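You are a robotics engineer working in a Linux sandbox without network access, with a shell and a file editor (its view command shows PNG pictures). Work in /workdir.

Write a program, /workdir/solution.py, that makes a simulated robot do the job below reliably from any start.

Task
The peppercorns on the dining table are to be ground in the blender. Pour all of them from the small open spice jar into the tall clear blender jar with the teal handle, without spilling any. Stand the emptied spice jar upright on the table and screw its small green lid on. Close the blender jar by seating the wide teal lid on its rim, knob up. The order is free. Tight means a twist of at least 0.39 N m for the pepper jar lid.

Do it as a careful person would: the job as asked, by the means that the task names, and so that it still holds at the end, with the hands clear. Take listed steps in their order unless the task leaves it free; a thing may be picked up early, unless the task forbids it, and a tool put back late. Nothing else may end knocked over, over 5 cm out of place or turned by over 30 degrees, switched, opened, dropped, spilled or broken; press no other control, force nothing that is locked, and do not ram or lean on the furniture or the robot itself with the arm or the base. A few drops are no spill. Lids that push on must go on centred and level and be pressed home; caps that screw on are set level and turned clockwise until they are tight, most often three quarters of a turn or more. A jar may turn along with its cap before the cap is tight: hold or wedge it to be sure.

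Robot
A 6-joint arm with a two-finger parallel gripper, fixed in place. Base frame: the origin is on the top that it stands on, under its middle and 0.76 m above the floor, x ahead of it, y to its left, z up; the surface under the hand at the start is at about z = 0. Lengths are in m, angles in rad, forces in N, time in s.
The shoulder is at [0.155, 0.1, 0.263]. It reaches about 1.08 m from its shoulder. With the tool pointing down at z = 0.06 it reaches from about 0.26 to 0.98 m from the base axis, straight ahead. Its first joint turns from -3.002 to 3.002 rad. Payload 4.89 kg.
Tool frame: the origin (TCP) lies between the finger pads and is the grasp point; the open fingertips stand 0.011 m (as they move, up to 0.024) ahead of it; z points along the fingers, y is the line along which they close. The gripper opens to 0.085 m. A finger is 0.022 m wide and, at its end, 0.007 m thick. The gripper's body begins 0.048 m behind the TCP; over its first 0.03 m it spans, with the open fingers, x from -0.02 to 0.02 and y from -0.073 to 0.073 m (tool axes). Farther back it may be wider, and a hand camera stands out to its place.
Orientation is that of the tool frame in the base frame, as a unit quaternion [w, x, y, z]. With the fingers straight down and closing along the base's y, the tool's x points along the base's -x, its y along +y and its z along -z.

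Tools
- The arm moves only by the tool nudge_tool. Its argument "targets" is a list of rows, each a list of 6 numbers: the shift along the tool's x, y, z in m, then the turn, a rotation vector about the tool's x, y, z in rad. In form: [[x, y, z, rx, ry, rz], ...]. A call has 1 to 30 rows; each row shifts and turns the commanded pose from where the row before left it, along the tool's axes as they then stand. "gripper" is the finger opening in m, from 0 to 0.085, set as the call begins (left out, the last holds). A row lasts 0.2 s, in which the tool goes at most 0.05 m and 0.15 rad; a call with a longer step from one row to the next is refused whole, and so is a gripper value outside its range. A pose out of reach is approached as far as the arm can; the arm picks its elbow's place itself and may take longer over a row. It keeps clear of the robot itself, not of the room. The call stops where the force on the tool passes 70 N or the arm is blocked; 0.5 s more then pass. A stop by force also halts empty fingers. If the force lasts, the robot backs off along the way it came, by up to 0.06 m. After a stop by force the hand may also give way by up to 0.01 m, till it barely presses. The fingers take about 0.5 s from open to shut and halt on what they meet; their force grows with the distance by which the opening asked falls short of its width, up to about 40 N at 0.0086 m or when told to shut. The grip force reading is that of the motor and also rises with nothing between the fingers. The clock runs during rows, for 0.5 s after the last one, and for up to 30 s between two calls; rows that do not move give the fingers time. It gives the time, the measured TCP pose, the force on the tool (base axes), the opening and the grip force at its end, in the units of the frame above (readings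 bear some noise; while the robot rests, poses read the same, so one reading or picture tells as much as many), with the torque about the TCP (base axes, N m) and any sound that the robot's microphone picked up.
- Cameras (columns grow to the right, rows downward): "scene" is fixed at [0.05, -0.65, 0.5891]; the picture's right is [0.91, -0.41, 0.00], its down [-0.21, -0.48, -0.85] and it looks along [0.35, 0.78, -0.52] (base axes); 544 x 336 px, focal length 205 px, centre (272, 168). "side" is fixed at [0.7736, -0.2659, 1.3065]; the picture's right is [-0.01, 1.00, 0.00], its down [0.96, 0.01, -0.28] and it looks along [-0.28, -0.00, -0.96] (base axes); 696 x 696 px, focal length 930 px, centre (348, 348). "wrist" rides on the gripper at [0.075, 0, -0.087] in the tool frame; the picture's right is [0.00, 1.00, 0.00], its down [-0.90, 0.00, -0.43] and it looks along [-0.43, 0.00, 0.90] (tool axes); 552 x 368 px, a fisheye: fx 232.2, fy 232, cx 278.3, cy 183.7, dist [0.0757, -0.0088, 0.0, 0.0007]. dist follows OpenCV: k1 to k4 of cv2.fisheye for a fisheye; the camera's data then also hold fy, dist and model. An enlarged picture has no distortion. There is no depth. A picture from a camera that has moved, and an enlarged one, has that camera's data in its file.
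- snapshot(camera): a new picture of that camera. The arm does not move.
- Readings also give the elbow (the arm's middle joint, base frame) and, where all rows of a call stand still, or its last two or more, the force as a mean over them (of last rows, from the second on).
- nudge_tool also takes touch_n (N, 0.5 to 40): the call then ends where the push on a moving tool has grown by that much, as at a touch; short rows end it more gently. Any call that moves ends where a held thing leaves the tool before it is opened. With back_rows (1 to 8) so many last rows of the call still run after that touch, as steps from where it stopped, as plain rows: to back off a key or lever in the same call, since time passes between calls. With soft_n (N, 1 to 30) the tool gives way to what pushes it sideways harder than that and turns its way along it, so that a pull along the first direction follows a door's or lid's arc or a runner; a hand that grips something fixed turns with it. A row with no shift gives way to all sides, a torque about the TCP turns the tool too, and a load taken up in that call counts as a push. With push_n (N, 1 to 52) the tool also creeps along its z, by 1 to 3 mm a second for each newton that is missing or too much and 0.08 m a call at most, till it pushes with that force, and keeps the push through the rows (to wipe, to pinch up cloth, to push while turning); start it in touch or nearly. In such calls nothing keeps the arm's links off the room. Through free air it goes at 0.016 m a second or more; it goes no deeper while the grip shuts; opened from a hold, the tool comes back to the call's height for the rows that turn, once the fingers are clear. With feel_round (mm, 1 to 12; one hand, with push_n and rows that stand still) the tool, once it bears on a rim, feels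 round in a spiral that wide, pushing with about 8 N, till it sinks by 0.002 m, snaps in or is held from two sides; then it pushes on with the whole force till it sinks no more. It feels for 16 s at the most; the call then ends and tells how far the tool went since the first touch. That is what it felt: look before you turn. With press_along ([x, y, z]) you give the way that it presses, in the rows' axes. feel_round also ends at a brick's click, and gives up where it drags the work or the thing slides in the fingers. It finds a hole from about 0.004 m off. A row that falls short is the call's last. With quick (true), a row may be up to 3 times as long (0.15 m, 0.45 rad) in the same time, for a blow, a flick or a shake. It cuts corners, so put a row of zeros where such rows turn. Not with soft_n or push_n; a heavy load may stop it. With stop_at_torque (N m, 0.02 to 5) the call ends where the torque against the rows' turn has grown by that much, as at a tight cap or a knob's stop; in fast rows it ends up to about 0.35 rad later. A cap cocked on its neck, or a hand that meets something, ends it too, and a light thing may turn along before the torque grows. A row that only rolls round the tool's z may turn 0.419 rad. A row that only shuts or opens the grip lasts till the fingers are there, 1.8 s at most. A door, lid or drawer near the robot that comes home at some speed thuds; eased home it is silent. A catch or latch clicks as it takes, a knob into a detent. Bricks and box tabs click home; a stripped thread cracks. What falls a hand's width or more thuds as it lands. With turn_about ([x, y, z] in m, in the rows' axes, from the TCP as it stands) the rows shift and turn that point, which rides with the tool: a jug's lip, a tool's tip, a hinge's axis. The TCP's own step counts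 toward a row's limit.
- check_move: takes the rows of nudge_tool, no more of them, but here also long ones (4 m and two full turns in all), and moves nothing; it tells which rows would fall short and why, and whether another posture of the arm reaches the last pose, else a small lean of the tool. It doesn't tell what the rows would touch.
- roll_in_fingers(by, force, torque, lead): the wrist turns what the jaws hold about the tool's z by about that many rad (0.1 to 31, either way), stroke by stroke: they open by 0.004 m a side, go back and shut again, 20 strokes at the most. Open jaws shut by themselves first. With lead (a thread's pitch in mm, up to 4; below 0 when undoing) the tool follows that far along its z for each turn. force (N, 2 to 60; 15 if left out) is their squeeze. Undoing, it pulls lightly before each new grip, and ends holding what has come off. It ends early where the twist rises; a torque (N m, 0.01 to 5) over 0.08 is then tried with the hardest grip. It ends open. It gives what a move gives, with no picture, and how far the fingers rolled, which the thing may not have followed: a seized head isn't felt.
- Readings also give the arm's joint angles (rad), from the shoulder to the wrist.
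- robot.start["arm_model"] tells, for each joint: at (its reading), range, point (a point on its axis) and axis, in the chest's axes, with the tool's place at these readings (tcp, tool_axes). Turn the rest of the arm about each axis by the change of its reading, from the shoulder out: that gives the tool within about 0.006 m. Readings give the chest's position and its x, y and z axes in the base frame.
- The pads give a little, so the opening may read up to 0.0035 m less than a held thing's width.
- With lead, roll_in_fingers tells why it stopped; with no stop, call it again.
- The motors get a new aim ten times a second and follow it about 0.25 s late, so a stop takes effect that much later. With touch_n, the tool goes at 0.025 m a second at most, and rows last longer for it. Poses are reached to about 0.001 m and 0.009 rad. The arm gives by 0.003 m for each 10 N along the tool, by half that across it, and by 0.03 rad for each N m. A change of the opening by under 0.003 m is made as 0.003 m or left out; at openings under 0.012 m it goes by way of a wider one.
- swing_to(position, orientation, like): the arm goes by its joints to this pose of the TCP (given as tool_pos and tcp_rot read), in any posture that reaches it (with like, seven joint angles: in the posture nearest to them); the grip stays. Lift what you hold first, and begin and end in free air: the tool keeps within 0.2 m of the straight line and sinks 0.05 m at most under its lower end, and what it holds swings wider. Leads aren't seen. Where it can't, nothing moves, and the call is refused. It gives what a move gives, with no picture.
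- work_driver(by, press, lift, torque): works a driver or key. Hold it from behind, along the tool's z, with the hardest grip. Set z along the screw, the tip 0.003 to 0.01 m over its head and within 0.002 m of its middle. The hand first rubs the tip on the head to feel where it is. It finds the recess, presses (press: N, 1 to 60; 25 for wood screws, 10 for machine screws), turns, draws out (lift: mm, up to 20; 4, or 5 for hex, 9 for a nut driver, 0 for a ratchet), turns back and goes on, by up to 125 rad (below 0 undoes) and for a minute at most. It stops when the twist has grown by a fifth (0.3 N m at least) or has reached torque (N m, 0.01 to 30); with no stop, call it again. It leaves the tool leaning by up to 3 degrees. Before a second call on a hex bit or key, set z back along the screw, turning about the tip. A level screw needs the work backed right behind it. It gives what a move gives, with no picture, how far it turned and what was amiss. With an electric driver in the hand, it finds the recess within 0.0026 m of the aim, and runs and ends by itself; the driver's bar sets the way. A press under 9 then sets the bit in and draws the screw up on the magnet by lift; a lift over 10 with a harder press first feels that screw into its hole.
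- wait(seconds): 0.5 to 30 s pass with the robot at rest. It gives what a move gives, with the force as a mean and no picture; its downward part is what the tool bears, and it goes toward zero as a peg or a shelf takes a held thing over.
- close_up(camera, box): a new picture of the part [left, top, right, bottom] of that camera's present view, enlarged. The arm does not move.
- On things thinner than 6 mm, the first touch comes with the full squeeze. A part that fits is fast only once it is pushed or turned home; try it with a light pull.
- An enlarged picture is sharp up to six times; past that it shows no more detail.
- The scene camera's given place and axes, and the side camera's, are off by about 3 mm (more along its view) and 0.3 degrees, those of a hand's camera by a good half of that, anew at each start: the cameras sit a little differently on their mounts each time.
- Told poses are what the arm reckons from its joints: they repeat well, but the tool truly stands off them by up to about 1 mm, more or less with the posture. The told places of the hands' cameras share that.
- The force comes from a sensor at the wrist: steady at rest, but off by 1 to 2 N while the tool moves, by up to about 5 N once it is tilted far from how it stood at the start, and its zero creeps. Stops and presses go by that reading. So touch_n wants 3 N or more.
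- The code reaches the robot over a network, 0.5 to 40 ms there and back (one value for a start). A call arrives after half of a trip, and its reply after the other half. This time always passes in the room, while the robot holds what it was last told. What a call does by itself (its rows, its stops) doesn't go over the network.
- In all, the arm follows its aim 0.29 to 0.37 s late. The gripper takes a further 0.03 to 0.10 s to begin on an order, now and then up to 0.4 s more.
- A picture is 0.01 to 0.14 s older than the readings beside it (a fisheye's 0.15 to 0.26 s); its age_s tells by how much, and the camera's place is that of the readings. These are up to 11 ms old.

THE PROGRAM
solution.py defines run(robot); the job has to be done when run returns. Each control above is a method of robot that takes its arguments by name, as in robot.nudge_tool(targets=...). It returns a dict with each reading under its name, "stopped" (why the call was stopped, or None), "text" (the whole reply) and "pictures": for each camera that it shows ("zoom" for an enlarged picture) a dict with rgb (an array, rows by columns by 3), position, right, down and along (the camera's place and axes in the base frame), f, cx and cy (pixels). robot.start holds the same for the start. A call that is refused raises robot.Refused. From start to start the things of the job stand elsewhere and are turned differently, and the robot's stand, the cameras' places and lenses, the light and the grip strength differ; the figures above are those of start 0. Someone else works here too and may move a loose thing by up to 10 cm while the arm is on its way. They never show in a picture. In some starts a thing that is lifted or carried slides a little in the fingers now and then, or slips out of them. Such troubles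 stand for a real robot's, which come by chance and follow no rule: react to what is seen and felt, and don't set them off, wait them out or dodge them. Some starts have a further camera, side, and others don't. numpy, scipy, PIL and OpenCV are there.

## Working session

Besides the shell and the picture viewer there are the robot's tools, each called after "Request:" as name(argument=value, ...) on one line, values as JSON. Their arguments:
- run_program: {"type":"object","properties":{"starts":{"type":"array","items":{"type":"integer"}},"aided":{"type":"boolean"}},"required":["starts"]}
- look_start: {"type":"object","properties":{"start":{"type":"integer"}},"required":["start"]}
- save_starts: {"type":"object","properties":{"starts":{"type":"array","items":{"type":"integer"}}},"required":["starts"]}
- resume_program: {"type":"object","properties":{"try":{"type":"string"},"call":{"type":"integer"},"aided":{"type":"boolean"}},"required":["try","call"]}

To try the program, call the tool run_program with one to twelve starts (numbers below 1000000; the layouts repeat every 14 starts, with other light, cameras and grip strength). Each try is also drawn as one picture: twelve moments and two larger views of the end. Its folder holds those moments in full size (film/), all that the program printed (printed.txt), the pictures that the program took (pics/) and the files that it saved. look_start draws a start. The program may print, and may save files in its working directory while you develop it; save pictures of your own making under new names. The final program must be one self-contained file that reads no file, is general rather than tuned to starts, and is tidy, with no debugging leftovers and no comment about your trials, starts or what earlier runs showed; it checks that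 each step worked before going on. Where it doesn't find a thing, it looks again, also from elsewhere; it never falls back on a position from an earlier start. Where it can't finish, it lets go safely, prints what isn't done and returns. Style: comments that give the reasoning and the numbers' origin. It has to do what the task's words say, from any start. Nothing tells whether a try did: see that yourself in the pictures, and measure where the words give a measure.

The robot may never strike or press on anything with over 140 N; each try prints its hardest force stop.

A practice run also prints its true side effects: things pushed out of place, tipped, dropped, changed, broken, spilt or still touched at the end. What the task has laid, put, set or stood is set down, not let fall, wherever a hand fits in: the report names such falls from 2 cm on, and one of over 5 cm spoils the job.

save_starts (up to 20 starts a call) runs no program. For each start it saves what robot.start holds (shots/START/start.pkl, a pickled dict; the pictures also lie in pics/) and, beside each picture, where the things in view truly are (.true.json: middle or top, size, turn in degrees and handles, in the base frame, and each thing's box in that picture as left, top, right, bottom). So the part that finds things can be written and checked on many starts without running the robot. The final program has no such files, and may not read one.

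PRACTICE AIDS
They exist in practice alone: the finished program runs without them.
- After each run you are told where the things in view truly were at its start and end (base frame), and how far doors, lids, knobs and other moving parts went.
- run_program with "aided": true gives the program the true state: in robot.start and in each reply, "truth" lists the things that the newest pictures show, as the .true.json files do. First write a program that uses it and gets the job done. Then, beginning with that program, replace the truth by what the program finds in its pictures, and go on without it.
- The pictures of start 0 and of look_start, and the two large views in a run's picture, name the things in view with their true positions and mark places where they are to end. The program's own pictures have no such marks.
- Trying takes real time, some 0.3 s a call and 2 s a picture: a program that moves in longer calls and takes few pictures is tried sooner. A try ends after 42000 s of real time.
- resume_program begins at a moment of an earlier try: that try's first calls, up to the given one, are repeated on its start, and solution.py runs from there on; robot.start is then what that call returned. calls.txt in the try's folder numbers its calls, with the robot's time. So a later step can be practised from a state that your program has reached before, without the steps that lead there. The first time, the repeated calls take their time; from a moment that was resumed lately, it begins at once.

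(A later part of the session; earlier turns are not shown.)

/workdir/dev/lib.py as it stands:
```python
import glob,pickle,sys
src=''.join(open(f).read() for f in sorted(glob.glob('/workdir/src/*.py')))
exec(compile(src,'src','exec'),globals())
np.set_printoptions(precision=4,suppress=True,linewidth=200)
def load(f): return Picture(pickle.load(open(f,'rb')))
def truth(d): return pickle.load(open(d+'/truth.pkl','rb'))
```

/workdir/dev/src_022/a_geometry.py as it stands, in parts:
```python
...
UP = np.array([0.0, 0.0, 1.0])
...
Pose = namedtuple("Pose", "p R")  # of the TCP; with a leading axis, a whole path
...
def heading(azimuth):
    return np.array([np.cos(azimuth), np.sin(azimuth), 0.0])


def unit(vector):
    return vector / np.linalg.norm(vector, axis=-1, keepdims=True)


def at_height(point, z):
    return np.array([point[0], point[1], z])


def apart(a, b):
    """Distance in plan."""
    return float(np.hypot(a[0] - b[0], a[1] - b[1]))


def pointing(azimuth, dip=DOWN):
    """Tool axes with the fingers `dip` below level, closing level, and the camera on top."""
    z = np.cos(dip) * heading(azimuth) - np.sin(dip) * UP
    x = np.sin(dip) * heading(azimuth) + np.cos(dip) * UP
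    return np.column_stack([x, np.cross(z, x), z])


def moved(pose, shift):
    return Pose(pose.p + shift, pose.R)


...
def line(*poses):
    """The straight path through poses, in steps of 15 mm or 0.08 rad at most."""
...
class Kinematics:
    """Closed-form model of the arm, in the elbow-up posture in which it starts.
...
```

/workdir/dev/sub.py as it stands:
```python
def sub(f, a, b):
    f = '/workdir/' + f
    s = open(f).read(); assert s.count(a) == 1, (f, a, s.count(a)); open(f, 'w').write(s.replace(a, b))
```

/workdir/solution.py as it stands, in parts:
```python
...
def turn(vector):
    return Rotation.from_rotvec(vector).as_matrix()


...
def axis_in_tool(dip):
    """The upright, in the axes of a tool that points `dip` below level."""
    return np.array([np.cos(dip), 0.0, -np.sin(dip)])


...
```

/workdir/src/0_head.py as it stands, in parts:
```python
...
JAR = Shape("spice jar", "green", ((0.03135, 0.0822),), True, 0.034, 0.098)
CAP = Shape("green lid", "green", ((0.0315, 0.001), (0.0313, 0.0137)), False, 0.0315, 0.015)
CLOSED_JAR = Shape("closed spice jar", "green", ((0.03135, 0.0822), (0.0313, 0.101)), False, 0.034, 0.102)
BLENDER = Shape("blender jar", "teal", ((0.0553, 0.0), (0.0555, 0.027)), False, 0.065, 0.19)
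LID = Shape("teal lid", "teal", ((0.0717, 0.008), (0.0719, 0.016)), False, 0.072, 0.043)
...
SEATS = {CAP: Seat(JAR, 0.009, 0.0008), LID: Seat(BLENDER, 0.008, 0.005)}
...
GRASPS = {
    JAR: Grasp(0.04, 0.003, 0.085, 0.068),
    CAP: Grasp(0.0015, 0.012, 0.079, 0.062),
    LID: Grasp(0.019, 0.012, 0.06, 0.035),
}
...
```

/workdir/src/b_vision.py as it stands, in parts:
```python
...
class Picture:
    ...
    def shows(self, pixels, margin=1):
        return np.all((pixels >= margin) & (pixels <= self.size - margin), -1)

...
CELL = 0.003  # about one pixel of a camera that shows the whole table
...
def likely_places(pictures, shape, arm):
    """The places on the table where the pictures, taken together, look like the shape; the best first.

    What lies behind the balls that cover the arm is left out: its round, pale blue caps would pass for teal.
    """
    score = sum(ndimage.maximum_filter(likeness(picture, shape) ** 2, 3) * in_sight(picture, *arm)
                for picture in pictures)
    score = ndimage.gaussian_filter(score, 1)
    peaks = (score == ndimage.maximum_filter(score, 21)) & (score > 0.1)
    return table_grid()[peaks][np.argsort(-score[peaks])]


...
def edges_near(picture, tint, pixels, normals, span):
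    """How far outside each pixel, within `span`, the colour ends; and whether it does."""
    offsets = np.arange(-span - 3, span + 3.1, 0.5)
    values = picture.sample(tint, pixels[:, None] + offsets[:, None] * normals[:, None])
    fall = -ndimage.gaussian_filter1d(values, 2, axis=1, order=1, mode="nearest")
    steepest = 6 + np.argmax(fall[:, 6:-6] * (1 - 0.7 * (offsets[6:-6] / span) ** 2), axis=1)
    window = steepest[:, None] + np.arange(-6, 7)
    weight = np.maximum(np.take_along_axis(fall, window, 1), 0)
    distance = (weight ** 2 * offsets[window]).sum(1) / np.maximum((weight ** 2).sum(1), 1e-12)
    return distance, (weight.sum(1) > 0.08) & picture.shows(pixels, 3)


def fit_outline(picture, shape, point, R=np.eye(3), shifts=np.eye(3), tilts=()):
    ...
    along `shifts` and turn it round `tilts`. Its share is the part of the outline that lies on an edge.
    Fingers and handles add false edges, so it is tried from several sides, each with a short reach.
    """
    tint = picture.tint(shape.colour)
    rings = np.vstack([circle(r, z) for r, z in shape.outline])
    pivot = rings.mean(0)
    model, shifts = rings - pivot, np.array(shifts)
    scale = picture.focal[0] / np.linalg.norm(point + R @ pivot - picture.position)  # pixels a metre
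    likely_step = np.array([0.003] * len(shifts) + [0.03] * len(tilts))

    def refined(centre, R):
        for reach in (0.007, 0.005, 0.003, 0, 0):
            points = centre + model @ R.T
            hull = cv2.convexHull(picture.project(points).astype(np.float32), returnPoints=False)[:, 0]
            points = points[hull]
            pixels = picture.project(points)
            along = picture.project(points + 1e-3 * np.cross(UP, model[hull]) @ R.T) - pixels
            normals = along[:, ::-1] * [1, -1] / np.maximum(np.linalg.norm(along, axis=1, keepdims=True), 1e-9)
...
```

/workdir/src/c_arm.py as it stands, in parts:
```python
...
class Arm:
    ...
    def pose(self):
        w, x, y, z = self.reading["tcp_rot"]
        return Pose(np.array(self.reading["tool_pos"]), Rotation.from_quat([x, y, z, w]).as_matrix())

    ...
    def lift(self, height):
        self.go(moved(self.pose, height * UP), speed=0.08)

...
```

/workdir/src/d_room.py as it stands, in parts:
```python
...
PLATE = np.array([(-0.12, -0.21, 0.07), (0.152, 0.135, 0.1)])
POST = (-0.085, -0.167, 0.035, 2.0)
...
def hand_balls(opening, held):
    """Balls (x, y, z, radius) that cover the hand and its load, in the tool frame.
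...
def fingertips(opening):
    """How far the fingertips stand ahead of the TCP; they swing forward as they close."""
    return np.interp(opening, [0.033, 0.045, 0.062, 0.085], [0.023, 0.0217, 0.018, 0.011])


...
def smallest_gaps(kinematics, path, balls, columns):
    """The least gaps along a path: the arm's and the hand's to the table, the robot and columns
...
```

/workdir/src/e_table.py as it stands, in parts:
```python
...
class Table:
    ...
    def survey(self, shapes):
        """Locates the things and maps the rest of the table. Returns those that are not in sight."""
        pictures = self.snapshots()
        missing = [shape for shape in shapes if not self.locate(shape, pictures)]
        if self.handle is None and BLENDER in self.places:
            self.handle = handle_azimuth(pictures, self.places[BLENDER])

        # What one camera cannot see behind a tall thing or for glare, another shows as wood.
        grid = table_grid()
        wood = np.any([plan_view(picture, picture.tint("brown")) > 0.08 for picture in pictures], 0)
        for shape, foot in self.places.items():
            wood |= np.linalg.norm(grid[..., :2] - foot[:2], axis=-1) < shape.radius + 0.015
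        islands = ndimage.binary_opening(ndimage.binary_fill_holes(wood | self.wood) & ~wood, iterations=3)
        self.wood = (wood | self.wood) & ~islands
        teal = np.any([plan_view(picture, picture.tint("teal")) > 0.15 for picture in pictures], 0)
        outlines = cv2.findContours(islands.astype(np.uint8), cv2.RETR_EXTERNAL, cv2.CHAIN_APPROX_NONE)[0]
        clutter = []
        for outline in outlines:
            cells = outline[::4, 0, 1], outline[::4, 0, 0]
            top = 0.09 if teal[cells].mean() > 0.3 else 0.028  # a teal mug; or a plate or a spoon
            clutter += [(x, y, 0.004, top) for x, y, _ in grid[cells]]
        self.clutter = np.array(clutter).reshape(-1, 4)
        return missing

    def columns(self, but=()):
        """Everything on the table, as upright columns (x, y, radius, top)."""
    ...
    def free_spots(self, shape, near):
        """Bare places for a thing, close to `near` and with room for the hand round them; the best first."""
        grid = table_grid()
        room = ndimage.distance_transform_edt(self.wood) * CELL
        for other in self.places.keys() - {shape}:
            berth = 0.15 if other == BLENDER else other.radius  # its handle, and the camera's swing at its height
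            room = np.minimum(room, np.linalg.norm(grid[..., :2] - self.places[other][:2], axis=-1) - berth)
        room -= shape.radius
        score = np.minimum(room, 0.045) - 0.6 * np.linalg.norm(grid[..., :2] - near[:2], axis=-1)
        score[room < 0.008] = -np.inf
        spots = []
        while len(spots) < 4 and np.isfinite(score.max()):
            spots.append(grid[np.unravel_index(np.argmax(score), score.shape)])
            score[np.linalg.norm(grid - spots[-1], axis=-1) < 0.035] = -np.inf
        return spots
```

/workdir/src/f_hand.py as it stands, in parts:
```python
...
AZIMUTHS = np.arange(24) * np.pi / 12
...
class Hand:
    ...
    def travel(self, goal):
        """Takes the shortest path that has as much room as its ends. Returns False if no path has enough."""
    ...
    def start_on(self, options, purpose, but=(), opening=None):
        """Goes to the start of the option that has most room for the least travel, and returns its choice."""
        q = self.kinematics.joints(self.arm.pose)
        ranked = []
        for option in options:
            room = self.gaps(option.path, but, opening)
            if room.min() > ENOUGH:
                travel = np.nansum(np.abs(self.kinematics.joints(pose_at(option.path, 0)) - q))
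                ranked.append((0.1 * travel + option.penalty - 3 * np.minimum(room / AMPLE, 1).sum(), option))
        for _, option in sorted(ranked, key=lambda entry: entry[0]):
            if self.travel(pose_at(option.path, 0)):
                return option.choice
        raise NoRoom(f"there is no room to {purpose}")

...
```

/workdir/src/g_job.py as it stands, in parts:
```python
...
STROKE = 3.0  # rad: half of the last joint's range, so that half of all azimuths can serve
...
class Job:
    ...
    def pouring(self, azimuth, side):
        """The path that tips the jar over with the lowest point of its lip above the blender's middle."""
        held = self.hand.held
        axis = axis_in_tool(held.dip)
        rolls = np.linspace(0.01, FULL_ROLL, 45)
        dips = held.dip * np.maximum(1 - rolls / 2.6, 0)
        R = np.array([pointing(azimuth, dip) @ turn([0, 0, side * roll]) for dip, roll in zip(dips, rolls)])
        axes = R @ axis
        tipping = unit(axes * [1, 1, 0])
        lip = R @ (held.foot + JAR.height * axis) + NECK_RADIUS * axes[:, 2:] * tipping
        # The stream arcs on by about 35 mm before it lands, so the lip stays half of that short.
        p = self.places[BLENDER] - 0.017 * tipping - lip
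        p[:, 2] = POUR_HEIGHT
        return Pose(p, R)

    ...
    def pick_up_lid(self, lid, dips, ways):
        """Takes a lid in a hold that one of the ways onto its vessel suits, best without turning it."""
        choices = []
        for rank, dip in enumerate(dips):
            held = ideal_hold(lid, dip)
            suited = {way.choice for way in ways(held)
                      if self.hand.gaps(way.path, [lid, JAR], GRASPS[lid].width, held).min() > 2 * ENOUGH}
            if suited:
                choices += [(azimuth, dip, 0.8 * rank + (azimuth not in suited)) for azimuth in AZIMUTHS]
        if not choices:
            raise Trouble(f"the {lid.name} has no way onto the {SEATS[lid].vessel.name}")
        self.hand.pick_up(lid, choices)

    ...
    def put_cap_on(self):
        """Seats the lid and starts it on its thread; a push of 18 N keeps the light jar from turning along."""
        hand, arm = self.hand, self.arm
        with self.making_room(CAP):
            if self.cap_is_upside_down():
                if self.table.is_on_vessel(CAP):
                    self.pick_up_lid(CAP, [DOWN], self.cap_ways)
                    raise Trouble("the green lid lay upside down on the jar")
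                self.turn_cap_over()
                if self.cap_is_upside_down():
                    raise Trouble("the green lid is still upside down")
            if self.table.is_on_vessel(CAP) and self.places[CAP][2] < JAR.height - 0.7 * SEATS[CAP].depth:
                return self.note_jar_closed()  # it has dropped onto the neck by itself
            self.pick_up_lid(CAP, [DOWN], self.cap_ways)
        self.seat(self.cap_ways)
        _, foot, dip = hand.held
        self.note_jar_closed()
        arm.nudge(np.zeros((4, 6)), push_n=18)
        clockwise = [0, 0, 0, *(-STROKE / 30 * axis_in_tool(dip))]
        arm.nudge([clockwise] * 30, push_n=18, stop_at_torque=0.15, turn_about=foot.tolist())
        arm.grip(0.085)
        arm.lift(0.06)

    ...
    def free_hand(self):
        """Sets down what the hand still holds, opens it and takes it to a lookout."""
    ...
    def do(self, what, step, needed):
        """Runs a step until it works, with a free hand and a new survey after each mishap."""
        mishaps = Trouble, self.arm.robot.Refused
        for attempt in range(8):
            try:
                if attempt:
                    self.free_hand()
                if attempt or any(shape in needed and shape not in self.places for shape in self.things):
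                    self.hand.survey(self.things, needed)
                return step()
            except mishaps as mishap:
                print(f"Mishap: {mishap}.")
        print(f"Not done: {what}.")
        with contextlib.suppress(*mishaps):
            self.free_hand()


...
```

```bash
cd /workdir/dev && nproc && cat > mock.py <<'EOF'
import os; os.environ['OMP_NUM_THREADS']=os.environ['OPENBLAS_NUM_THREADS']='1'
from lib import *
import json,io,time,traceback
cv2.setNumThreads(1)
NAMES={JAR:'pepper jar',BLENDER:'blender jar rim',LID:'blender lid'}
def layout(s):
    st=pickle.load(open(f'/workdir/shots/{s}/start.pkl','rb')); tr={}
    for f in glob.glob(f'/workdir/shots/{s}/pics/*.true.json')+glob.glob(f'/workdir/shots/{s}/*.true.json'):
        j=json.load(open(f)); j=j if isinstance(j,list) else j.get('things',j)
        for t in j: tr[t['name']]=t
    return st,tr
class Robot:
    class Refused(Exception): pass
    def __init__(s,st): s.start=st; s.r={k:st[k] for k in('tool_pos','tcp_rot','gripper_width')}; s.r.update(stopped=None,wrist_force=[0,0,60],ft_torque=[0,0,0]); s.carry={}
    def wait(s,seconds): return s.r
    def nudge_tool(s,targets,gripper=None,stop_at_torque=None,turn_about=None,**k):
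        w,x,y,z=s.r['tcp_rot']; R=Rotation.from_quat([x,y,z,w]); p=np.array(s.r['tool_pos'],float)
        for t in targets:
            assert np.linalg.norm(t[:3])<=.05 and np.linalg.norm(t[3:])<=.15
            p=p+R.apply(t[:3]); R=R*Rotation.from_rotvec(t[3:])
            if s.job.hand.held: n=s.job.hand.held.shape.name; s.carry[n]=s.carry.get(n,0)+np.linalg.norm(t[:3])
        q=R.as_quat(); s.r=dict(s.r,tool_pos=p,tcp_rot=[q[3],*q[:3]],stopped='asked' if stop_at_torque and stop_at_torque>.3 else None)
        if gripper is not None:
            s.r['gripper_width']=gripper
            if gripper==0:
                for sh,f in s.true.items():
                    if sh in GRASPS and apart(f,p)<.02 and p[2]<.08: s.r['gripper_width']=GRASPS[sh].width
        return s.r
def trial(s,seed,which):
    st,tr=layout(s); rng=np.random.default_rng(seed)
    rob=Robot(st); job=rob.job=Job(rob); hand,arm,table=job.hand,job.arm,job.table
    pics=list(arm.cameras.values())
    true=rob.true={sh:at_height(tr[n].get('top') or tr[n].get('centre'),0) for sh,n in NAMES.items()}
    true[CAP]=[g for g in likely_places(pics,CAP,(np.zeros((1,3)),np.zeros(1))) if apart(g,true[JAR])>.05][0]
    table.snapshots=lambda:pics; table.places.update(true); table.handle=np.radians(tr['blender jar rim']['yaw'])
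    table.locate=lambda sh,p=None:True; table.survey([]); table.survey=lambda shapes:[sh for sh in shapes if not table.locate(sh)]
    info=''
    if which:
        sh=dict(J=JAR,C=CAP,B=BLENDER,L=LID)[which[0]]
        for _ in range(300):
            new=true[sh]+rng.uniform(.04,.1)*heading(rng.uniform(0,7))
            cols=table.columns([sh]); cols=cols if sh!=BLENDER else np.vstack([[c for c in cols if c[2]!=.014]])
            pts=[(new,sh.radius)]+([(new+.1*heading(table.handle),.02)] if sh==BLENDER else [])
            ok=all((np.hypot(*(cols[:,:2]-c[:2]).T)-cols[:,2]).min()>r+.005 for c,r in pts)
            if sh.height>.06: ok&=all(np.linalg.norm(c[:2]-np.clip(c[:2],PLATE[0,:2],PLATE[1,:2]))>r+.003 for c,r in pts)
            i,j=np.rint((new[:2]-[-.1,-.8])/CELL).astype(int)
            if ok and (ndimage.distance_transform_edt(table.wood)[i,j]*CELL>sh.radius*.8 or np.linalg.norm(new[:2]-np.clip(new[:2],PLATE[0,:2],PLATE[1,:2]))<.08): break
        else: return None
        info=f'{sh.name} {true[sh][:2].round(3)}->{new[:2].round(3)}'
        if len(which)==1: true[sh]=new
    def measure(sh,guess,camera='wrist',least_share=0):
        f=true.get(JAR if sh==CLOSED_JAR else sh); return f if f is not None and apart(f,guess)<.015 else None
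    def locate(sh,p=None): table.places[sh]=true[JAR if sh==CLOSED_JAR else sh]; return True
    table.measure,table.locate=measure,locate
    hand.inspect_load=lambda:None; arm.close_up=lambda *a:None
    g=globals(); g['shows_peppercorns']=g['shows_underside']=lambda *a:False
    def lower(depth):
        if hand.held:
            f=arm.pose.p+arm.pose.R@hand.held.foot; sh=hand.held.shape; z=0
            if sh in SEATS and apart(f,true[SEATS[sh].vessel])<.01: z=SEATS[sh].vessel.height-SEATS[sh].depth
            arm.lift(z-f[2])
        else: arm.lift(-.04)
        return True
    arm.lower=lower; lg=hand.let_go; dr=hand.drag; log=[]
    def let_go(foot): true[hand.held.shape]=foot; lg(foot)
    def drag(lid,to):
        so=hand.start_on; got=[]
        hand.start_on=lambda *a,**k:(got.append(so(*a,**k)),got[-1])[1]
        try: dr(lid,to)
        finally: hand.start_on=so
        true[lid]=true[lid]+got[-1]; log.append('drag')
    hand.let_go,hand.drag=let_go,drag
    out=io.StringIO()
    with contextlib.redirect_stdout(out):
        try:
            job.do("empty",job.empty_jar,[JAR,BLENDER])
            if job.poured:
                if len(which)==2: true[sh]=new
                job.do("screw",job.close_jar,[CAP,JAR,CLOSED_JAR]); job.do("blender",job.close_blender,[LID,BLENDER]); job.free_hand()
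        except Exception: print('CRASH',traceback.format_exc()[-300:])
    L=out.getvalue().split('\n')[:-1]
    bad=any('Not done' in l or 'CRASH' in l for l in L)
    return f"{'FAIL' if bad else 'ok  '} {s} {seed} {which} {info} {log} {list(dict.fromkeys(L))} carry {[round(v,2) for v in rob.carry.values()]}"
def one(a):
    t=time.time(); r=trial(*a); return r and r+' %ds'%(time.time()-t)
if __name__=='__main__':
    import multiprocessing as mp
    n=int(sys.argv[2]); s0=int(sys.argv[3]) if len(sys.argv)>3 else 0
    jobs=[(s,1000*s+k,w if w!='-' else '') for w in sys.argv[1].split(',') for s in range(14) for k in range(s0,s0+n)]
    with mp.Pool(os.cpu_count()) as p:
        for r in p.imap(one,jobs):
            if r: print(r,flush=True)
EOF
time timeout 560 python mock.py - 1
```

```text
2
FAIL 0 0   [] ['CRASH    ~~~~~~^^^^^^^^^^^^^^^^^^^^^^^^^^^^^^^^^^^^^', '  File "src", line 1235, in do', '  File "src", line 1026, in empty_jar', '  File "src", line 1016, in jar_is_empty', '  File "src", line 364, in shows_peppercorns', '  File "src", line 358, in brightness', "AttributeError: 'NoneType' object has no attribute 'sample'", ''] carry [np.float64(1.05)] 1s
FAIL 1 1000   [] ['CRASH    ~~~~~~^^^^^^^^^^^^^^^^^^^^^^^^^^^^^^^^^^^^^', '  File "src", line 1235, in do', '  File "src", line 1026, in empty_jar', '  File "src", line 1016, in jar_is_empty', '  File "src", line 364, in shows_peppercorns', '  File "src", line 358, in brightness', "AttributeError: 'NoneType' object has no attribute 'sample'", ''] carry [np.float64(1.13)] 1s
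FAIL 2 2000   [] ['CRASH    ~~~~~~^^^^^^^^^^^^^^^^^^^^^^^^^^^^^^^^^^^^^', '  File "src", line 1235, in do', '  File "src", line 1026, in empty_jar', '  File "src", line 1016, in jar_is_empty', '  File "src", line 364, in shows_peppercorns', '  File "src", line 358, in brightness', "AttributeError: 'NoneType' object has no attribute 'sample'", ''] carry [np.float64(1.16)] 1s
FAIL 3 3000   [] ['CRASH    ~~~~~~^^^^^^^^^^^^^^^^^^^^^^^^^^^^^^^^^^^^^', '  File "src", line 1235, in do', '  File "src", line 1026, in empty_jar', '  File "src", line 1016, in jar_is_empty', '  File "src", line 364, in shows_peppercorns', '  File "src", line 358, in brightness', "AttributeError: 'NoneType' object has no attribute 'sample'", ''] carry [np.float64(1.04)] 1s
FAIL 4 4000   [] ['CRASH    ~~~~~~^^^^^^^^^^^^^^^^^^^^^^^^^^^^^^^^^^^^^', '  File "src", line 1235, in do', '  File "src", line 1026, in empty_jar', '  File "src", line 1016, in jar_is_empty', '  File "src", line 364, in shows_peppercorns', '  File "src", line 358, in brightness', "AttributeError: 'NoneType' object has no attribute 'sample'", ''] carry [np.float64(1.14)] 1s
FAIL 5 5000   [] ['CRASH    ~~~~~~^^^^^^^^^^^^^^^^^^^^^^^^^^^^^^^^^^^^^', '  File "src", line 1235, in do', '  File "src", line 1026, in empty_jar', '  File "src", line 1016, in jar_is_empty', '  File "src", line 364, in shows_peppercorns', '  File "src", line 358, in brightness', "AttributeError: 'NoneType' object has no attribute 'sample'", ''] carry [np.float64(1.16)] 1s
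FAIL 6 6000   [] ['CRASH    ~~~~~~^^^^^^^^^^^^^^^^^^^^^^^^^^^^^^^^^^^^^', '  File "src", line 1235, in do', '  File "src", line 1026, in empty_jar', '  File "src", line 1016, in jar_is_empty', '  File "src", line 364, in shows_peppercorns', '  File "src", line 358, in brightness', "AttributeError: 'NoneType' object has no attribute 'sample'", ''] carry [np.float64(0.9)] 1s
FAIL 7 7000   [] ['CRASH    ~~~~~~^^^^^^^^^^^^^^^^^^^^^^^^^^^^^^^^^^^^^', '  File "src", line 1235, in do', '  File "src", line 1026, in empty_jar', '  File "src", line 1016, in jar_is_empty', '  File "src", line 364, in shows_peppercorns', '  File "src", line 358, in brightness', "AttributeError: 'NoneType' object has no attribute 'sample'", ''] carry [np.float64(1.1)] 1s
FAIL 8 8000   [] ['CRASH    ~~~~~~^^^^^^^^^^^^^^^^^^^^^^^^^^^^^^^^^^^^^', '  File "src", line 1235, in do', '  File "src", line 1026, in empty_jar', '  File "src", line 1016, in jar_is_empty', '  File "src", line 364, in shows_peppercorns', '  File "src", line 358, in brightness', "AttributeError: 'NoneType' object has no attribute 'sample'", ''] carry [np.float64(0.95)] 1s
FAIL 9 9000   [] ['CRASH    ~~~~~~^^^^^^^^^^^^^^^^^^^^^^^^^^^^^^^^^^^^^', '  File "src", line 1235, in do', '  File "src", line 1026, in empty_jar', '  File "src", line 1016, in jar_is_empty', '  File "src", line 364, in shows_peppercorns', '  File "src", line 358, in brightness', "AttributeError: 'NoneType' object has no attribute 'sample'", ''] carry [np.float64(1.05)] 1s
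FAIL 10 10000   [] ['CRASH    ~~~~~~^^^^^^^^^^^^^^^^^^^^^^^^^^^^^^^^^^^^^', '  File "src", line 1235, in do', '  File "src", line 1026, in empty_jar', '  File "src", line 1016, in jar_is_empty', '  File "src", line 364, in shows_peppercorns', '  File "src", line 358, in brightness', "AttributeError: 'NoneType' object has no attribute 'sample'", ''] carry [np.float64(1.03)] 1s
FAIL 11 11000   [] ['CRASH    ~~~~~~^^^^^^^^^^^^^^^^^^^^^^^^^^^^^^^^^^^^^', '  File "src", line 1235, in do', '  File "src", line 1026, in empty_jar', '  File "src", line 1016, in jar_is_empty', '  File "src", line 364, in shows_peppercorns', '  File "src", line 358, in brightness', "AttributeError: 'NoneType' object has no attribute 'sample'", ''] carry [np.float64(1.11)] 1s
FAIL 12 12000   [] ['CRASH    ~~~~~~^^^^^^^^^^^^^^^^^^^^^^^^^^^^^^^^^^^^^', '  File "src", line 1235, in do', '  File "src", line 1026, in empty_jar', '  File "src", line 1016, in jar_is_empty', '  File "src", line 364, in shows_peppercorns', '  File "src", line 358, in brightness', "AttributeError: 'NoneType' object has no attribute 'sample'", ''] carry [np.float64(0.98)] 1s
FAIL 13 13000   [] ['CRASH    ~~~~~~^^^^^^^^^^^^^^^^^^^^^^^^^^^^^^^^^^^^^', '  File "src", line 1235, in do', '  File "src", line 1026, in empty_jar', '  File "src", line 1016, in jar_is_empty', '  File "src", line 364, in shows_peppercorns', '  File "src", line 358, in brightness', "AttributeError: 'NoneType' object has no attribute 'sample'", ''] carry [np.float64(1.01)] 1s
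real	0m9.639s
user	0m16.971s
sys	0m0.772s
```

```bash
cd /workdir/dev && sed -i "s/g=globals(); g\[/g=Job.do.__globals__; g[/; s/round(v,2) for v/round(float(v),2) for v/" mock.py && time timeout 100 python mock.py - 1 | cut -c1-200 && (timeout 470 python mock.py J,L,C2,J2 4 > /workdir/tmp/mock1.txt; cut -c1-4 /workdir/tmp/mock1.txt | sort | uniq -c; grep -v "\[\] \[\]" /workdir/tmp/mock1.txt | cut -c1-260 | head -50)
```

```text
ok   0 0   [] [] carry [1.05, 0.27, 0.64] 1s
ok   1 1000   [] [] carry [1.13, 0.44, 0.47] 1s
ok   2 2000   [] [] carry [1.16, 0.28, 0.46] 1s
ok   3 3000   [] [] carry [1.04, 0.27, 0.44] 1s
ok   4 4000   [] [] carry [1.14, 0.28, 0.56] 1s
ok   5 5000   [] [] carry [1.16, 0.28, 0.47] 1s
ok   6 6000   [] [] carry [0.9, 0.29, 0.45] 1s
ok   7 7000   [] [] carry [1.1, 0.27, 0.47] 1s
ok   8 8000   [] [] carry [0.95, 0.27, 0.43] 1s
ok   9 9000   [] [] carry [1.05, 0.28, 0.46] 1s
ok   10 10000   [] [] carry [1.03, 0.28, 0.54] 1s
ok   11 11000   [] [] carry [1.11, 0.28, 0.5] 1s
ok   12 12000   [] [] carry [0.98, 0.28, 0.49] 1s
ok   13 13000   [] [] carry [1.01, 0.27, 0.54] 1s
      1 FAIL
    223 ok  
FAIL 0 0 L teal lid [ 0.09  -0.288]->[ 0.066 -0.214] [] ['Mishap: there is no room to draw the teal lid into the open.', 'Not done: blender.'] carry [1.05, 0.27] 4s
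ok   0 2 L teal lid [ 0.09  -0.288]->[ 0.062 -0.24 ] ['drag'] ['Mishap: there is no room to take the teal lid.'] carry [1.05, 0.27, 0.57] 2s
ok   0 3 L teal lid [ 0.09  -0.288]->[ 0.086 -0.243] ['drag'] ['Mishap: there is no room to take the teal lid.'] carry [1.05, 0.27, 0.54] 1s
ok   7 7003 C2 green lid [ 0.482 -0.509]->[ 0.514 -0.446] ['drag'] ['Mishap: there is no room to take the green lid.'] carry [1.1, 0.29, 0.47] 2s
ok   8 8000 C2 green lid [ 0.518 -0.473]->[ 0.467 -0.452] ['drag'] ['Mishap: there is no room to take the green lid.'] carry [0.95, 0.28, 0.43] 1s
real	0m13.636s
user	0m25.302s
sys	0m0.774s
```

```bash
cd /workdir/dev && (timeout 570 python mock.py B,B2,L,J,J2 6 10 > /workdir/tmp/mock2.txt; awk '{print $1,$4}' /workdir/tmp/mock2.txt | sort | uniq -c; grep "FAIL" /workdir/tmp/mock2.txt | cut -c1-230 | head -50)
```

```text
      3 FAIL B
      2 FAIL B2
      1 FAIL L
     81 ok B
     82 ok B2
     84 ok J
     84 ok J2
     83 ok L
FAIL 0 11 B blender jar [ 0.303 -0.028]->[ 0.258 -0.045] [] ['Mishap: the green lid has no way onto the spice jar.', 'Not done: screw.', 'Mishap: there is no room to draw the teal lid into the open.', 'Not done: blender.'] carry [
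FAIL 0 14 B blender jar [ 0.303 -0.028]->[0.23  0.024] [] ['Mishap: there is no room to set down the spice jar.', 'Not done: empty.', 'Mishap: there is no room to draw the green lid into the open.', 'Not done: screw.', 'Mishap: th
FAIL 2 2011 B blender jar [0.347 0.006]->[0.275 0.04 ] ['drag', 'drag', 'drag'] ['Mishap: there is no room to look at the spice jar.', 'Not done: empty.', 'Mishap: there is no room to look at the green lid.', 'Mishap: there is no 
FAIL 0 11 B2 blender jar [ 0.303 -0.028]->[ 0.258 -0.045] [] ['Mishap: there is no room to draw the teal lid into the open.', 'Not done: blender.'] carry [1.05, 0.27] 3s
FAIL 0 14 B2 blender jar [ 0.303 -0.028]->[0.23  0.024] [] ['Mishap: there is no room to draw the teal lid into the open.', 'Not done: blender.'] carry [1.05, 0.27] 4s
FAIL 0 14 L teal lid [ 0.09  -0.288]->[ 0.017 -0.236] [] ['Mishap: there is no room to draw the teal lid into the open.', 'Not done: blender.'] carry [1.05, 0.27] 4s
```

```bash
cd /workdir/dev && cat > t6.py <<'EOF'
from mock import *
st,tr=layout(0); kin=Kinematics(st)
for lid in ([.066,-.214,0],[.017,-.236,0],[0.03,-.21,0]):
    lid=np.array(lid)
    cols=np.array([POST,(0.303,-0.028,0.065,0.19),(.39,-.36,.034,.1)])
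    for a in (-30,-50,-70,-90):
        sh=0.07*heading(np.radians(a)); touch=lid+(LID.radius-.025)*unit(sh)+CAP.height*UP; best=[]
        for dip in np.radians([90,72,55,42,30]):
            b=(-1,)
            for az in AZIMUTHS:
                if heading(az)@sh<0:
                    R=pointing(az,dip); down=Pose(touch-R@[-0.011*np.cos(dip),0,fingertips(0)],R)
                    g=smallest_gaps(kin,line(moved(down,.04*UP),down,moved(down,sh)),hand_balls(0.001,None),cols)
                    if g.min()>b[0]: b=(g.min(),int(np.degrees(az)+.5),np.round(g*1000).astype(int).tolist())
            best.append(b[1:])
        print(lid[:2],a,best)
EOF
python t6.py
```

```text
[ 0.066 -0.214] -30 [(75, [-3, -5, -85]), (105, [-3, 14, 36]), (135, [-1, 11, 116]), (150, [6, 12, 158]), (135, [4, 16, 261])]
[ 0.066 -0.214] -50 [(45, [-3, -13, -69]), (90, [-3, 28, 51]), (150, [0, 3, 96]), (150, [4, 14, 164]), (150, [8, 24, 229])]
[ 0.066 -0.214] -70 [(30, [-1, -12, -59]), (105, [-3, 29, 58]), (150, [-1, 10, 96]), (150, [3, 18, 163]), (150, [6, 25, 218])]
[ 0.066 -0.214] -90 [(30, [-19, -9, -57]), (120, [-2, 28, 50]), (90, [-1, 38, 173]), (165, [2, 2, 102]), (165, [6, 5, 128])]
[ 0.017 -0.236] -30 [(75, [-1, 8, -59]), (135, [-3, 13, 30]), (150, [-2, 12, 83]), (165, [3, 0, 93]), (150, [3, 24, 195])]
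[ 0.017 -0.236] -50 [(45, [-12, 8, -40]), (135, [-3, 26, 44]), (165, [-2, 9, 51]), (165, [1, 13, 99]), (165, [5, 16, 123])]
[ 0.017 -0.236] -70 [(105, [-30, 8, -27]), (150, [-3, 22, 31]), (105, [-2, 56, 189]), (180, [1, 4, 35]), (180, [6, 4, 62])]
[ 0.017 -0.236] -90 [(15, [-48, 9, -20]), (165, [-4, 15, 6]), (120, [-2, 59, 169]), (180, [-1, 7, 28]), (180, [2, 7, 50])]
[ 0.03 -0.21] -30 [(75, [-2, -9, -98]), (120, [-3, 0, 12]), (135, [-3, 2, 90]), (135, [-1, 10, 163]), (135, [0, 12, 230])]
[ 0.03 -0.21] -50 [(45, [0, -17, -79]), (120, [-3, 13, 27]), (150, [-2, -2, 67]), (150, [0, 5, 131]), (150, [3, 11, 193])]
[ 0.03 -0.21] -70 [(30, [-18, -16, -66]), (135, [-3, 8, 19]), (105, [-3, 31, 154]), (150, [-1, 13, 131]), (150, [2, 19, 185])]
[ 0.03 -0.21] -90 [(15, [-41, -17, -60]), (150, [-1, -1, -2]), (105, [-1, 33, 156]), (150, [-2, 16, 124]), (165, [2, 1, 103])]
```

```bash
cd /workdir && cat > /tmp/e.py <<'EOF'
import sys; sys.path.insert(0,'/workdir/dev')
from sub import sub
sub('src/b_vision.py','''    peaks = (score == ndimage.maximum_filter(score, 21)) & (score > 0.1)
''','''    peaks = (score == ndimage.maximum_filter(score, 21)) & (score > 0.1)  # a jar's width apart; a third of an outline
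''')
sub('src/b_vision.py','''    return distance, (weight.sum(1) > 0.08) & picture.shows(pixels, 3)
''','''    return distance, (weight.sum(1) > 0.08) & picture.shows(pixels, 3)  # half the step from a faint colour to grey
''')
sub('src/b_vision.py','''    likely_step = np.array([0.003] * len(shifts) + [0.03] * len(tilts))
''','''    likely_step = np.array([0.003] * len(shifts) + [0.03] * len(tilts))  # damps what few edges leave undecided
''')
sub('src/f_hand.py','''        """Goes to the start of the option that has most room for the least travel, and returns its choice."""
''','''        """Goes to the start of the option that has most room for the least travel, and returns its choice.

        Room comes first: a gap of half the ample one counts as much as 15 rad of the joints' travel.
        """
''')
sub('src/e_table.py','''        # What one camera cannot see behind a tall thing or for glare, another shows as wood.
''','''        # What one camera cannot see behind a tall thing or for glare, another shows as wood.
        # Whatever is left as an island in the wood, and is wider than 2 cm, is crockery or cutlery.
''')
sub('src/e_table.py','''        score = np.minimum(room, 0.045) - 0.6 * np.linalg.norm(grid[..., :2] - near[:2], axis=-1)
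        score[room < 0.008] = -np.inf
''','''        score = np.minimum(room, 0.045) - 0.6 * np.linalg.norm(grid[..., :2] - near[:2], axis=-1)
        score[room < 0.008] = -np.inf  # 45 mm is room for the knuckles, 8 mm for a fingertip
''')
sub('src/g_job.py','''        dips = held.dip * np.maximum(1 - rolls / 2.6, 0)
''','''        dips = held.dip * np.maximum(1 - rolls / 2.6, 0)  # level a little before the camera comes underneath
''')
sub('src/g_job.py','''        """Takes a lid in a hold that one of the ways onto its vessel suits, best without turning it."""
''','''        """Takes a lid in a hold that one of the ways onto its vessel suits, best from above and without a turn."""
''')
sub('src/g_job.py','''        clockwise = [0, 0, 0, *(-STROKE / 30 * axis_in_tool(dip))]
''','''        clockwise = [0, 0, 0, *(-STROKE / 30 * axis_in_tool(dip))]  # at 0.18 N m the jar would slip on the table
''')
sub('src/g_job.py','''        for attempt in range(8):
''','''        for attempt in range(8):  # one thing may slip several times, and be moved as well
''')
EOF
python /tmp/e.py; ./mk.sh final; awk 'length>120{print FILENAME":"FNR": "length}' src/*.py; grep -n -i "trial\|\btry\b\|tries\|start [0-9]\|debug\|open(\|print(\|earlier\|\brun" solution.py; sed -n '/^class Job/,$p' solution.py | sed -n '105,215p'
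```

```text
1256 solution.py
408:        """Runs rows, 30 to a call. Returns whether the touch or the twist that was asked for came."""
956:DRY = 13  # of the pour's 45 poses, this one tilts the jar by 45 degrees: a last look, before anything runs out
978:    def in_the_open(self):
1051:        try:
1231:        """Runs a step until it works, with a free hand and a new survey after each mishap."""
1234:            try:
1241:                print(f"Mishap: {mishap}.")
1242:        print(f"Not done: {what}.")
1247:def run(robot):
1251:        print("Not done: closing the two jars, which has to wait for the pouring.")
                arm.go(holding(hand.held, rim + aside + OVER_RIM * UP, azimuth), speed=0.15)
                touched = arm.lower(OVER_RIM + 2 * depth)
                foot = arm.pose.p + arm.pose.R @ hand.held.foot
                if touched and abs(rim[2] - foot[2] - depth) < depth / 2:
                    return foot
                arm.lift(rim[2] + OVER_RIM - foot[2])
                if not touched:
                    break
        raise Trouble(f"the {lid.name} does not go onto the {vessel.name}")

    # ---- the green lid

    def turn_cap_over(self):
        """Swings the lid about the line of the fingers till it leans on its open rim, and lets it tip flat."""
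        hand, arm = self.hand, self.arm
        middle = ideal_hold(CAP, FLIP_DIPS[0]).foot + CAP.height / 2 * axis_in_tool(FLIP_DIPS[0])

        def swing(spot, azimuth):
            axes = [pointing(azimuth, dip) for dip in FLIP_DIPS]
            return [Pose(at_height(spot, CAP.radius + 0.005) - R @ middle, R) for R in axes]

        def options():
            return [hand.grasp_option(CAP, azimuth, FLIP_DIPS[0], onward=swing(self.places[CAP], azimuth))
                    for azimuth in AZIMUTHS]

        azimuth, spot = hand.take(CAP, options)
        arm.go(*swing(spot, azimuth), speed=0.05)
        arm.lower(0.008)
        hand.let_go(at_height(spot + CAP.radius * heading(azimuth), 0))

    def cap_is_upside_down(self):
        return shows_underside(self.hand.look_at(CAP, 0), self.places[CAP])

    def cap_ways(self, held):
        """Ways onto the jar and through the first stroke. They begin with the camera right over the jar."""
        rim = at_height(self.places[JAR], JAR.height)
        return [Option(line(holding(held, rim + OVER_RIM * UP - 0.07 * heading(azimuth), azimuth),
                            *[holding(held, rim, azimuth - angle) for angle in (0, STROKE / 2, STROKE)]), azimuth, 0)
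                for azimuth in AZIMUTHS]

    def note_jar_closed(self):
        self.things = [LID, CLOSED_JAR, BLENDER]
        self.places[CLOSED_JAR] = self.places.pop(JAR)
        self.places.pop(CAP, None)
        self.hand.held = None

    def put_cap_on(self):
        """Seats the lid and starts it on its thread; a push of 18 N keeps the light jar from turning along."""
        hand, arm = self.hand, self.arm
        with self.making_room(CAP):
            if self.cap_is_upside_down():
                if self.table.is_on_vessel(CAP):
                    self.pick_up_lid(CAP, [DOWN], self.cap_ways)
                    raise Trouble("the green lid lay upside down on the jar")
                self.turn_cap_over()
                if self.cap_is_upside_down():
                    raise Trouble("the green lid is still upside down")
            if self.table.is_on_vessel(CAP) and self.places[CAP][2] < JAR.height - 0.7 * SEATS[CAP].depth:
                return self.note_jar_closed()  # it has dropped onto the neck by itself
            self.pick_up_lid(CAP, [DOWN], self.cap_ways)
        self.seat(self.cap_ways)
        _, foot, dip = hand.held
        self.note_jar_closed()
        arm.nudge(np.zeros((4, 6)), push_n=18)
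        clockwise = [0, 0, 0, *(-STROKE / 30 * axis_in_tool(dip))]  # at 0.18 N m the jar would slip on the table
        arm.nudge([clockwise] * 30, push_n=18, stop_at_torque=0.15, turn_about=foot.tolist())
        arm.grip(0.085)
        arm.lift(0.06)

    def unwedge(self):
        """A lid that was pressed between the knuckles spreads them by 1 mm or more, and would come up with them.

        With the hand just clear of its push, shutting them a little drives the lid out.
        """
        for _ in range(4):
            with contextlib.suppress(Trouble):  # the robot may take the lid's coming free for a slip
                self.arm.nudge(np.zeros((5, 6)), push_n=2)
                self.arm.lift(0.005)
            self.arm.grip(0.074)
            self.arm.grip(0.085)
            if self.arm.opening < 0.0857:  # free fingers read within 0.3 mm of what was asked
                return
        raise Trouble("the green lid sticks between the knuckles")

    def tighten(self):
        """Turns the lid with the palm of the open hand pressed on it, until the twist is reached.

        The one hand has to hold the jar as well, and does so by pressing it on the table, whose friction
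        holds about 0.01 N m for each N. The fingers would fold or slide under that push; the knuckles do not.
        """
        hand, arm = self.hand, self.arm

        def over(azimuth, height):
            return Pose(at_height(self.places[CLOSED_JAR], CLOSED_JAR.height - PALM + height), pointing(azimuth))

        def options():
            return [Option(line(over(azimuth, 0.11), *[over(azimuth - stroke * part, 0) for part in (0, 0.5, 1)]),
                           (azimuth, stroke), STROKE - stroke) for azimuth in AZIMUTHS for stroke in (STROKE, 2, 1)]

        arm.grip(0.085)
        for _ in range(6):
            azimuth, stroke = hand.reach(CLOSED_JAR, options, "tighten the green lid", but=[CLOSED_JAR])
            if not hand.close_in(CLOSED_JAR, lambda: over(azimuth, 0.04)):
                continue
            tight = False
            if arm.lower(0.05) and arm.pose.p[2] < over(azimuth, 0.007).p[2]:  # a loose lid stands up to 3 mm higher
                unloaded = arm.twist
                arm.press(PUSH)
                wanting = TWIST - (arm.twist - unloaded)  # the push alone already reads as some twist
                tight = arm.nudge([[0, 0, 0, 0, 0, 0.1]] * round(stroke / 0.1), stop_at_torque=wanting)
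                self.unwedge()
```

Request:
run_program(starts=[62,63,64,65,66,67,68,69,70,71,72,73])

```text
start 62: the program ran to its end; ended at 168 s after 145 calls; force stops 0; side effects: none; picture: runs/029_start62/film.png
truly, at the start (base frame, m): pepper jar middle [0.298, -0.411, 0.049], turned 54.0 degrees; blender jar middle [0.334, -0.152, 0.095], turned 24.0 degrees; dining table top [0.304, -0.332, 0.0], turned 135.0 degrees; blender lid middle [0.143, -0.3, 0.022], turned -140.0 degrees; blender jar rim top [0.31, -0.162, 0.19], turned 24.0 degrees
truly, at the end (base frame, m): pepper jar middle [0.304, -0.413, 0.049], turned 30.0 degrees; blender jar middle [0.334, -0.152, 0.095], turned 24.0 degrees; dining table top [0.304, -0.332, 0.0], turned 135.0 degrees; blender lid middle [0.312, -0.159, 0.204], turned -95.0 degrees; blender jar rim top [0.31, -0.162, 0.19], turned 24.0 degrees; pepper jar lid middle [0.304, -0.413, 0.094], turned -161.0 degrees

start 63: the program ran to its end; ended at 187 s after 165 calls; force stops 0; side effects: none; picture: runs/029_start63/film.png
truly, at the start (base frame, m): pepper jar middle [0.462, -0.397, 0.049], turned -10.0 degrees; blender jar middle [0.395, -0.047, 0.095], turned -26.0 degrees; dining table top [0.304, -0.332, 0.0], turned 135.0 degrees; blender lid middle [0.281, -0.349, 0.022], turned 150.0 degrees; blender jar rim top [0.372, -0.035, 0.19], turned -26.0 degrees
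truly, at the end (base frame, m): pepper jar middle [0.463, -0.404, 0.049], turned -90.0 degrees; blender jar middle [0.395, -0.046, 0.095], turned -26.0 degrees; dining table top [0.304, -0.332, 0.0], turned 135.0 degrees; blender lid middle [0.378, -0.036, 0.204], turned 177.0 degrees; blender jar rim top [0.372, -0.035, 0.19], turned -26.0 degrees; pepper jar lid middle [0.463, -0.404, 0.094], turned -143.0 degrees

start 64: the program ran to its end; ended at 234 s after 220 calls; force stops 0; side effects: none; picture: runs/029_start64/film.png
truly, at the start (base frame, m): pepper jar middle [0.398, -0.435, 0.049], turned 148.0 degrees; blender jar middle [0.366, -0.173, 0.095], turned -23.0 degrees; dining table top [0.339, -0.297, 0.0], turned 135.0 degrees; blender lid middle [0.221, -0.317, 0.022], turned -72.0 degrees; blender jar rim top [0.343, -0.163, 0.19], turned -23.0 degrees
truly, at the end (base frame, m): pepper jar middle [0.402, -0.442, 0.049], turned 126.0 degrees; blender jar middle [0.366, -0.173, 0.095], turned -22.0 degrees; dining table top [0.339, -0.297, 0.0], turned 135.0 degrees; blender lid middle [0.34, -0.162, 0.204], turned -38.0 degrees; blender jar rim top [0.343, -0.163, 0.19], turned -22.0 degrees; pepper jar lid middle [0.402, -0.442, 0.094], turned -146.0 degrees
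Mishap: the arm stopped: stopped in row 2: the held thing left the tool; the commanded pose is now the measured one.
Mishap: the arm stopped: stopped in row 5: the held thing left the tool; the commanded pose is now the measured one.

start 65: the program ran to its end; ended at 173 s after 146 calls; force stops 0; side effects: none; picture: runs/029_start65/film.png
truly, at the start (base frame, m): pepper jar middle [0.41, -0.371, 0.049], turned -12.0 degrees; blender jar middle [0.503, -0.1, 0.095], turned 33.0 degrees; dining table top [0.304, -0.332, 0.0], turned 135.0 degrees; blender lid middle [0.23, -0.301, 0.022], turned 142.0 degrees; blender jar rim top [0.482, -0.114, 0.19], turned 33.0 degrees
truly, at the end (base frame, m): pepper jar middle [0.413, -0.371, 0.049], turned -27.0 degrees; blender jar middle [0.503, -0.1, 0.095], turned 34.0 degrees; dining table top [0.304, -0.332, 0.0], turned 135.0 degrees; blender lid middle [0.483, -0.114, 0.204], turned -173.0 degrees; blender jar rim top [0.482, -0.114, 0.19], turned 34.0 degrees; pepper jar lid middle [0.413, -0.371, 0.094], turned -141.0 degrees

start 66: the program ran to its end; ended at 178 s after 158 calls; force stops 0; side effects: none; picture: runs/029_start66/film.png
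truly, at the start (base frame, m): pepper jar middle [0.395, -0.37, 0.049], turned 76.0 degrees; blender jar middle [0.308, -0.077, 0.095], turned -69.0 degrees; dining table top [0.304, -0.332, 0.0], turned 135.0 degrees; blender lid middle [0.146, -0.298, 0.022], turned 148.0 degrees; blender jar rim top [0.299, -0.053, 0.19], turned -69.0 degrees
truly, at the end (base frame, m): pepper jar middle [0.399, -0.378, 0.049], turned 44.0 degrees; blender jar middle [0.308, -0.077, 0.095], turned -68.0 degrees; dining table top [0.304, -0.332, 0.0], turned 135.0 degrees; blender lid middle [0.299, -0.053, 0.204], turned -151.0 degrees; blender jar rim top [0.299, -0.053, 0.19], turned -68.0 degrees; pepper jar lid middle [0.399, -0.378, 0.094], turned -155.0 degrees

start 67: the program ran to its end; ended at 176 s after 141 calls; force stops 0; side effects: none; picture: runs/029_start67/film.png
truly, at the start (base frame, m): pepper jar middle [0.472, -0.339, 0.049], turned 104.0 degrees; blender jar middle [0.446, -0.034, 0.095], turned -156.0 degrees; dining table top [0.339, -0.297, 0.0], turned 135.0 degrees; blender lid middle [0.216, -0.281, 0.022], turned -9.0 degrees; blender jar rim top [0.469, -0.023, 0.19], turned -156.0 degrees
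truly, at the end (base frame, m): pepper jar middle [0.461, -0.341, 0.049], turned 58.0 degrees; blender jar middle [0.446, -0.034, 0.095], turned -156.0 degrees; dining table top [0.339, -0.297, 0.0], turned 135.0 degrees; blender lid middle [0.47, -0.023, 0.204], turned 52.0 degrees; blender jar rim top [0.469, -0.023, 0.19], turned -156.0 degrees; pepper jar lid middle [0.461, -0.341, 0.094], turned -167.0 degrees

start 68: the program ran to its end; ended at 170 s after 158 calls; force stops 0; side effects: none; picture: runs/029_start68/film.png
truly, at the start (base frame, m): pepper jar middle [0.373, -0.346, 0.049], turned -45.0 degrees; blender jar middle [0.256, -0.104, 0.095], turned -49.0 degrees; dining table top [0.304, -0.332, 0.0], turned 135.0 degrees; blender lid middle [0.173, -0.258, 0.022], turned 51.0 degrees; blender jar rim top [0.239, -0.085, 0.19], turned -49.0 degrees
truly, at the end (base frame, m): pepper jar middle [0.377, -0.344, 0.049], turned -58.0 degrees; blender jar middle [0.256, -0.104, 0.095], turned -49.0 degrees; dining table top [0.304, -0.332, 0.0], turned 135.0 degrees; blender lid middle [0.24, -0.085, 0.204], turned 95.0 degrees; blender jar rim top [0.239, -0.085, 0.19], turned -49.0 degrees; pepper jar lid middle [0.377, -0.344, 0.094], turned -135.0 degrees

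start 69: the program ran to its end; ended at 173 s after 141 calls; force stops 0; side effects: none; picture: runs/029_start69/film.png
truly, at the start (base frame, m): pepper jar middle [0.356, -0.374, 0.049], turned -57.0 degrees; blender jar middle [0.333, -0.049, 0.095], turned 164.0 degrees; dining table top [0.304, -0.332, 0.0], turned 135.0 degrees; blender lid middle [0.17, -0.288, 0.022], turned 65.0 degrees; blender jar rim top [0.357, -0.056, 0.19], turned 164.0 degrees
truly, at the end (base frame, m): pepper jar middle [0.355, -0.381, 0.049], turned -74.0 degrees; blender jar middle [0.333, -0.049, 0.095], turned 164.0 degrees; dining table top [0.304, -0.332, 0.0], turned 135.0 degrees; blender lid middle [0.355, -0.058, 0.204], turned 125.0 degrees; blender jar rim top [0.357, -0.056, 0.19], turned 164.0 degrees; pepper jar lid middle [0.355, -0.381, 0.094], turned -139.0 degrees

start 70: the program ran to its end; ended at 176 s after 138 calls; force stops 0; side effects: none; picture: runs/029_start70/film.png
truly, at the start (base frame, m): pepper jar middle [0.396, -0.359, 0.049], turned -67.0 degrees; blender jar middle [0.328, -0.024, 0.095], turned 8.0 degrees; dining table top [0.304, -0.332, 0.0], turned 135.0 degrees; blender lid middle [0.09, -0.288, 0.022], turned -129.0 degrees; blender jar rim top [0.303, -0.028, 0.19], turned 8.0 degrees
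truly, at the end (base frame, m): pepper jar middle [0.389, -0.36, 0.049], turned -102.0 degrees; blender jar middle [0.328, -0.024, 0.095], turned 8.0 degrees; dining table top [0.304, -0.332, 0.0], turned 135.0 degrees; blender lid middle [0.302, -0.028, 0.204], turned -69.0 degrees; blender jar rim top [0.303, -0.028, 0.19], turned 8.0 degrees; pepper jar lid middle [0.389, -0.36, 0.094], turned -141.0 degrees

start 71: the program ran to its end; ended at 178 s after 196 calls; force stops 0; side effects: none; picture: runs/029_start71/film.png
truly, at the start (base frame, m): pepper jar middle [0.409, -0.437, 0.049], turned 135.0 degrees; blender jar middle [0.408, -0.051, 0.095], turned -7.0 degrees; dining table top [0.304, -0.332, 0.0], turned 135.0 degrees; blender lid middle [0.279, -0.357, 0.022], turned -175.0 degrees; blender jar rim top [0.383, -0.047, 0.19], turned -7.0 degrees
truly, at the end (base frame, m): pepper jar middle [0.41, -0.433, 0.049], turned 125.0 degrees; blender jar middle [0.408, -0.051, 0.095], turned -7.0 degrees; dining table top [0.304, -0.332, 0.0], turned 135.0 degrees; blender lid middle [0.383, -0.047, 0.204], turned -129.0 degrees; blender jar rim top [0.383, -0.047, 0.19], turned -7.0 degrees; pepper jar lid middle [0.41, -0.433, 0.094], turned -146.0 degrees

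start 72: the program ran to its end; ended at 170 s after 145 calls; force stops 0; side effects: none; picture: runs/029_start72/film.png
truly, at the start (base frame, m): pepper jar middle [0.431, -0.342, 0.049], turned 171.0 degrees; blender jar middle [0.358, 0.029, 0.095], turned 64.0 degrees; dining table top [0.339, -0.297, 0.0], turned 135.0 degrees; blender lid middle [0.217, -0.285, 0.022], turned 68.0 degrees; blender jar rim top [0.347, 0.006, 0.19], turned 64.0 degrees
truly, at the end (base frame, m): pepper jar middle [0.432, -0.341, 0.049], turned 153.0 degrees; blender jar middle [0.359, 0.029, 0.095], turned 64.0 degrees; dining table top [0.339, -0.297, 0.0], turned 135.0 degrees; blender lid middle [0.348, 0.006, 0.204], turned 128.0 degrees; blender jar rim top [0.347, 0.006, 0.19], turned 64.0 degrees; pepper jar lid middle [0.432, -0.341, 0.094], turned -140.0 degrees

start 73: the program ran to its end; ended at 175 s after 140 calls; force stops 0; side effects: none; picture: runs/029_start73/film.png
truly, at the start (base frame, m): pepper jar middle [0.419, -0.433, 0.049], turned 176.0 degrees; blender jar middle [0.399, -0.076, 0.095], turned 91.0 degrees; dining table top [0.339, -0.297, 0.0], turned 135.0 degrees; blender lid middle [0.203, -0.309, 0.022], turned 36.0 degrees; blender jar rim top [0.4, -0.101, 0.19], turned 91.0 degrees
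truly, at the end (base frame, m): pepper jar middle [0.41, -0.442, 0.049], turned 150.0 degrees; blender jar middle [0.399, -0.076, 0.095], turned 91.0 degrees; dining table top [0.339, -0.297, 0.0], turned 135.0 degrees; blender lid middle [0.401, -0.102, 0.204], turned 81.0 degrees; blender jar rim top [0.4, -0.101, 0.19], turned 91.0 degrees; pepper jar lid middle [0.41, -0.442, 0.094], turned -144.0 degrees
```

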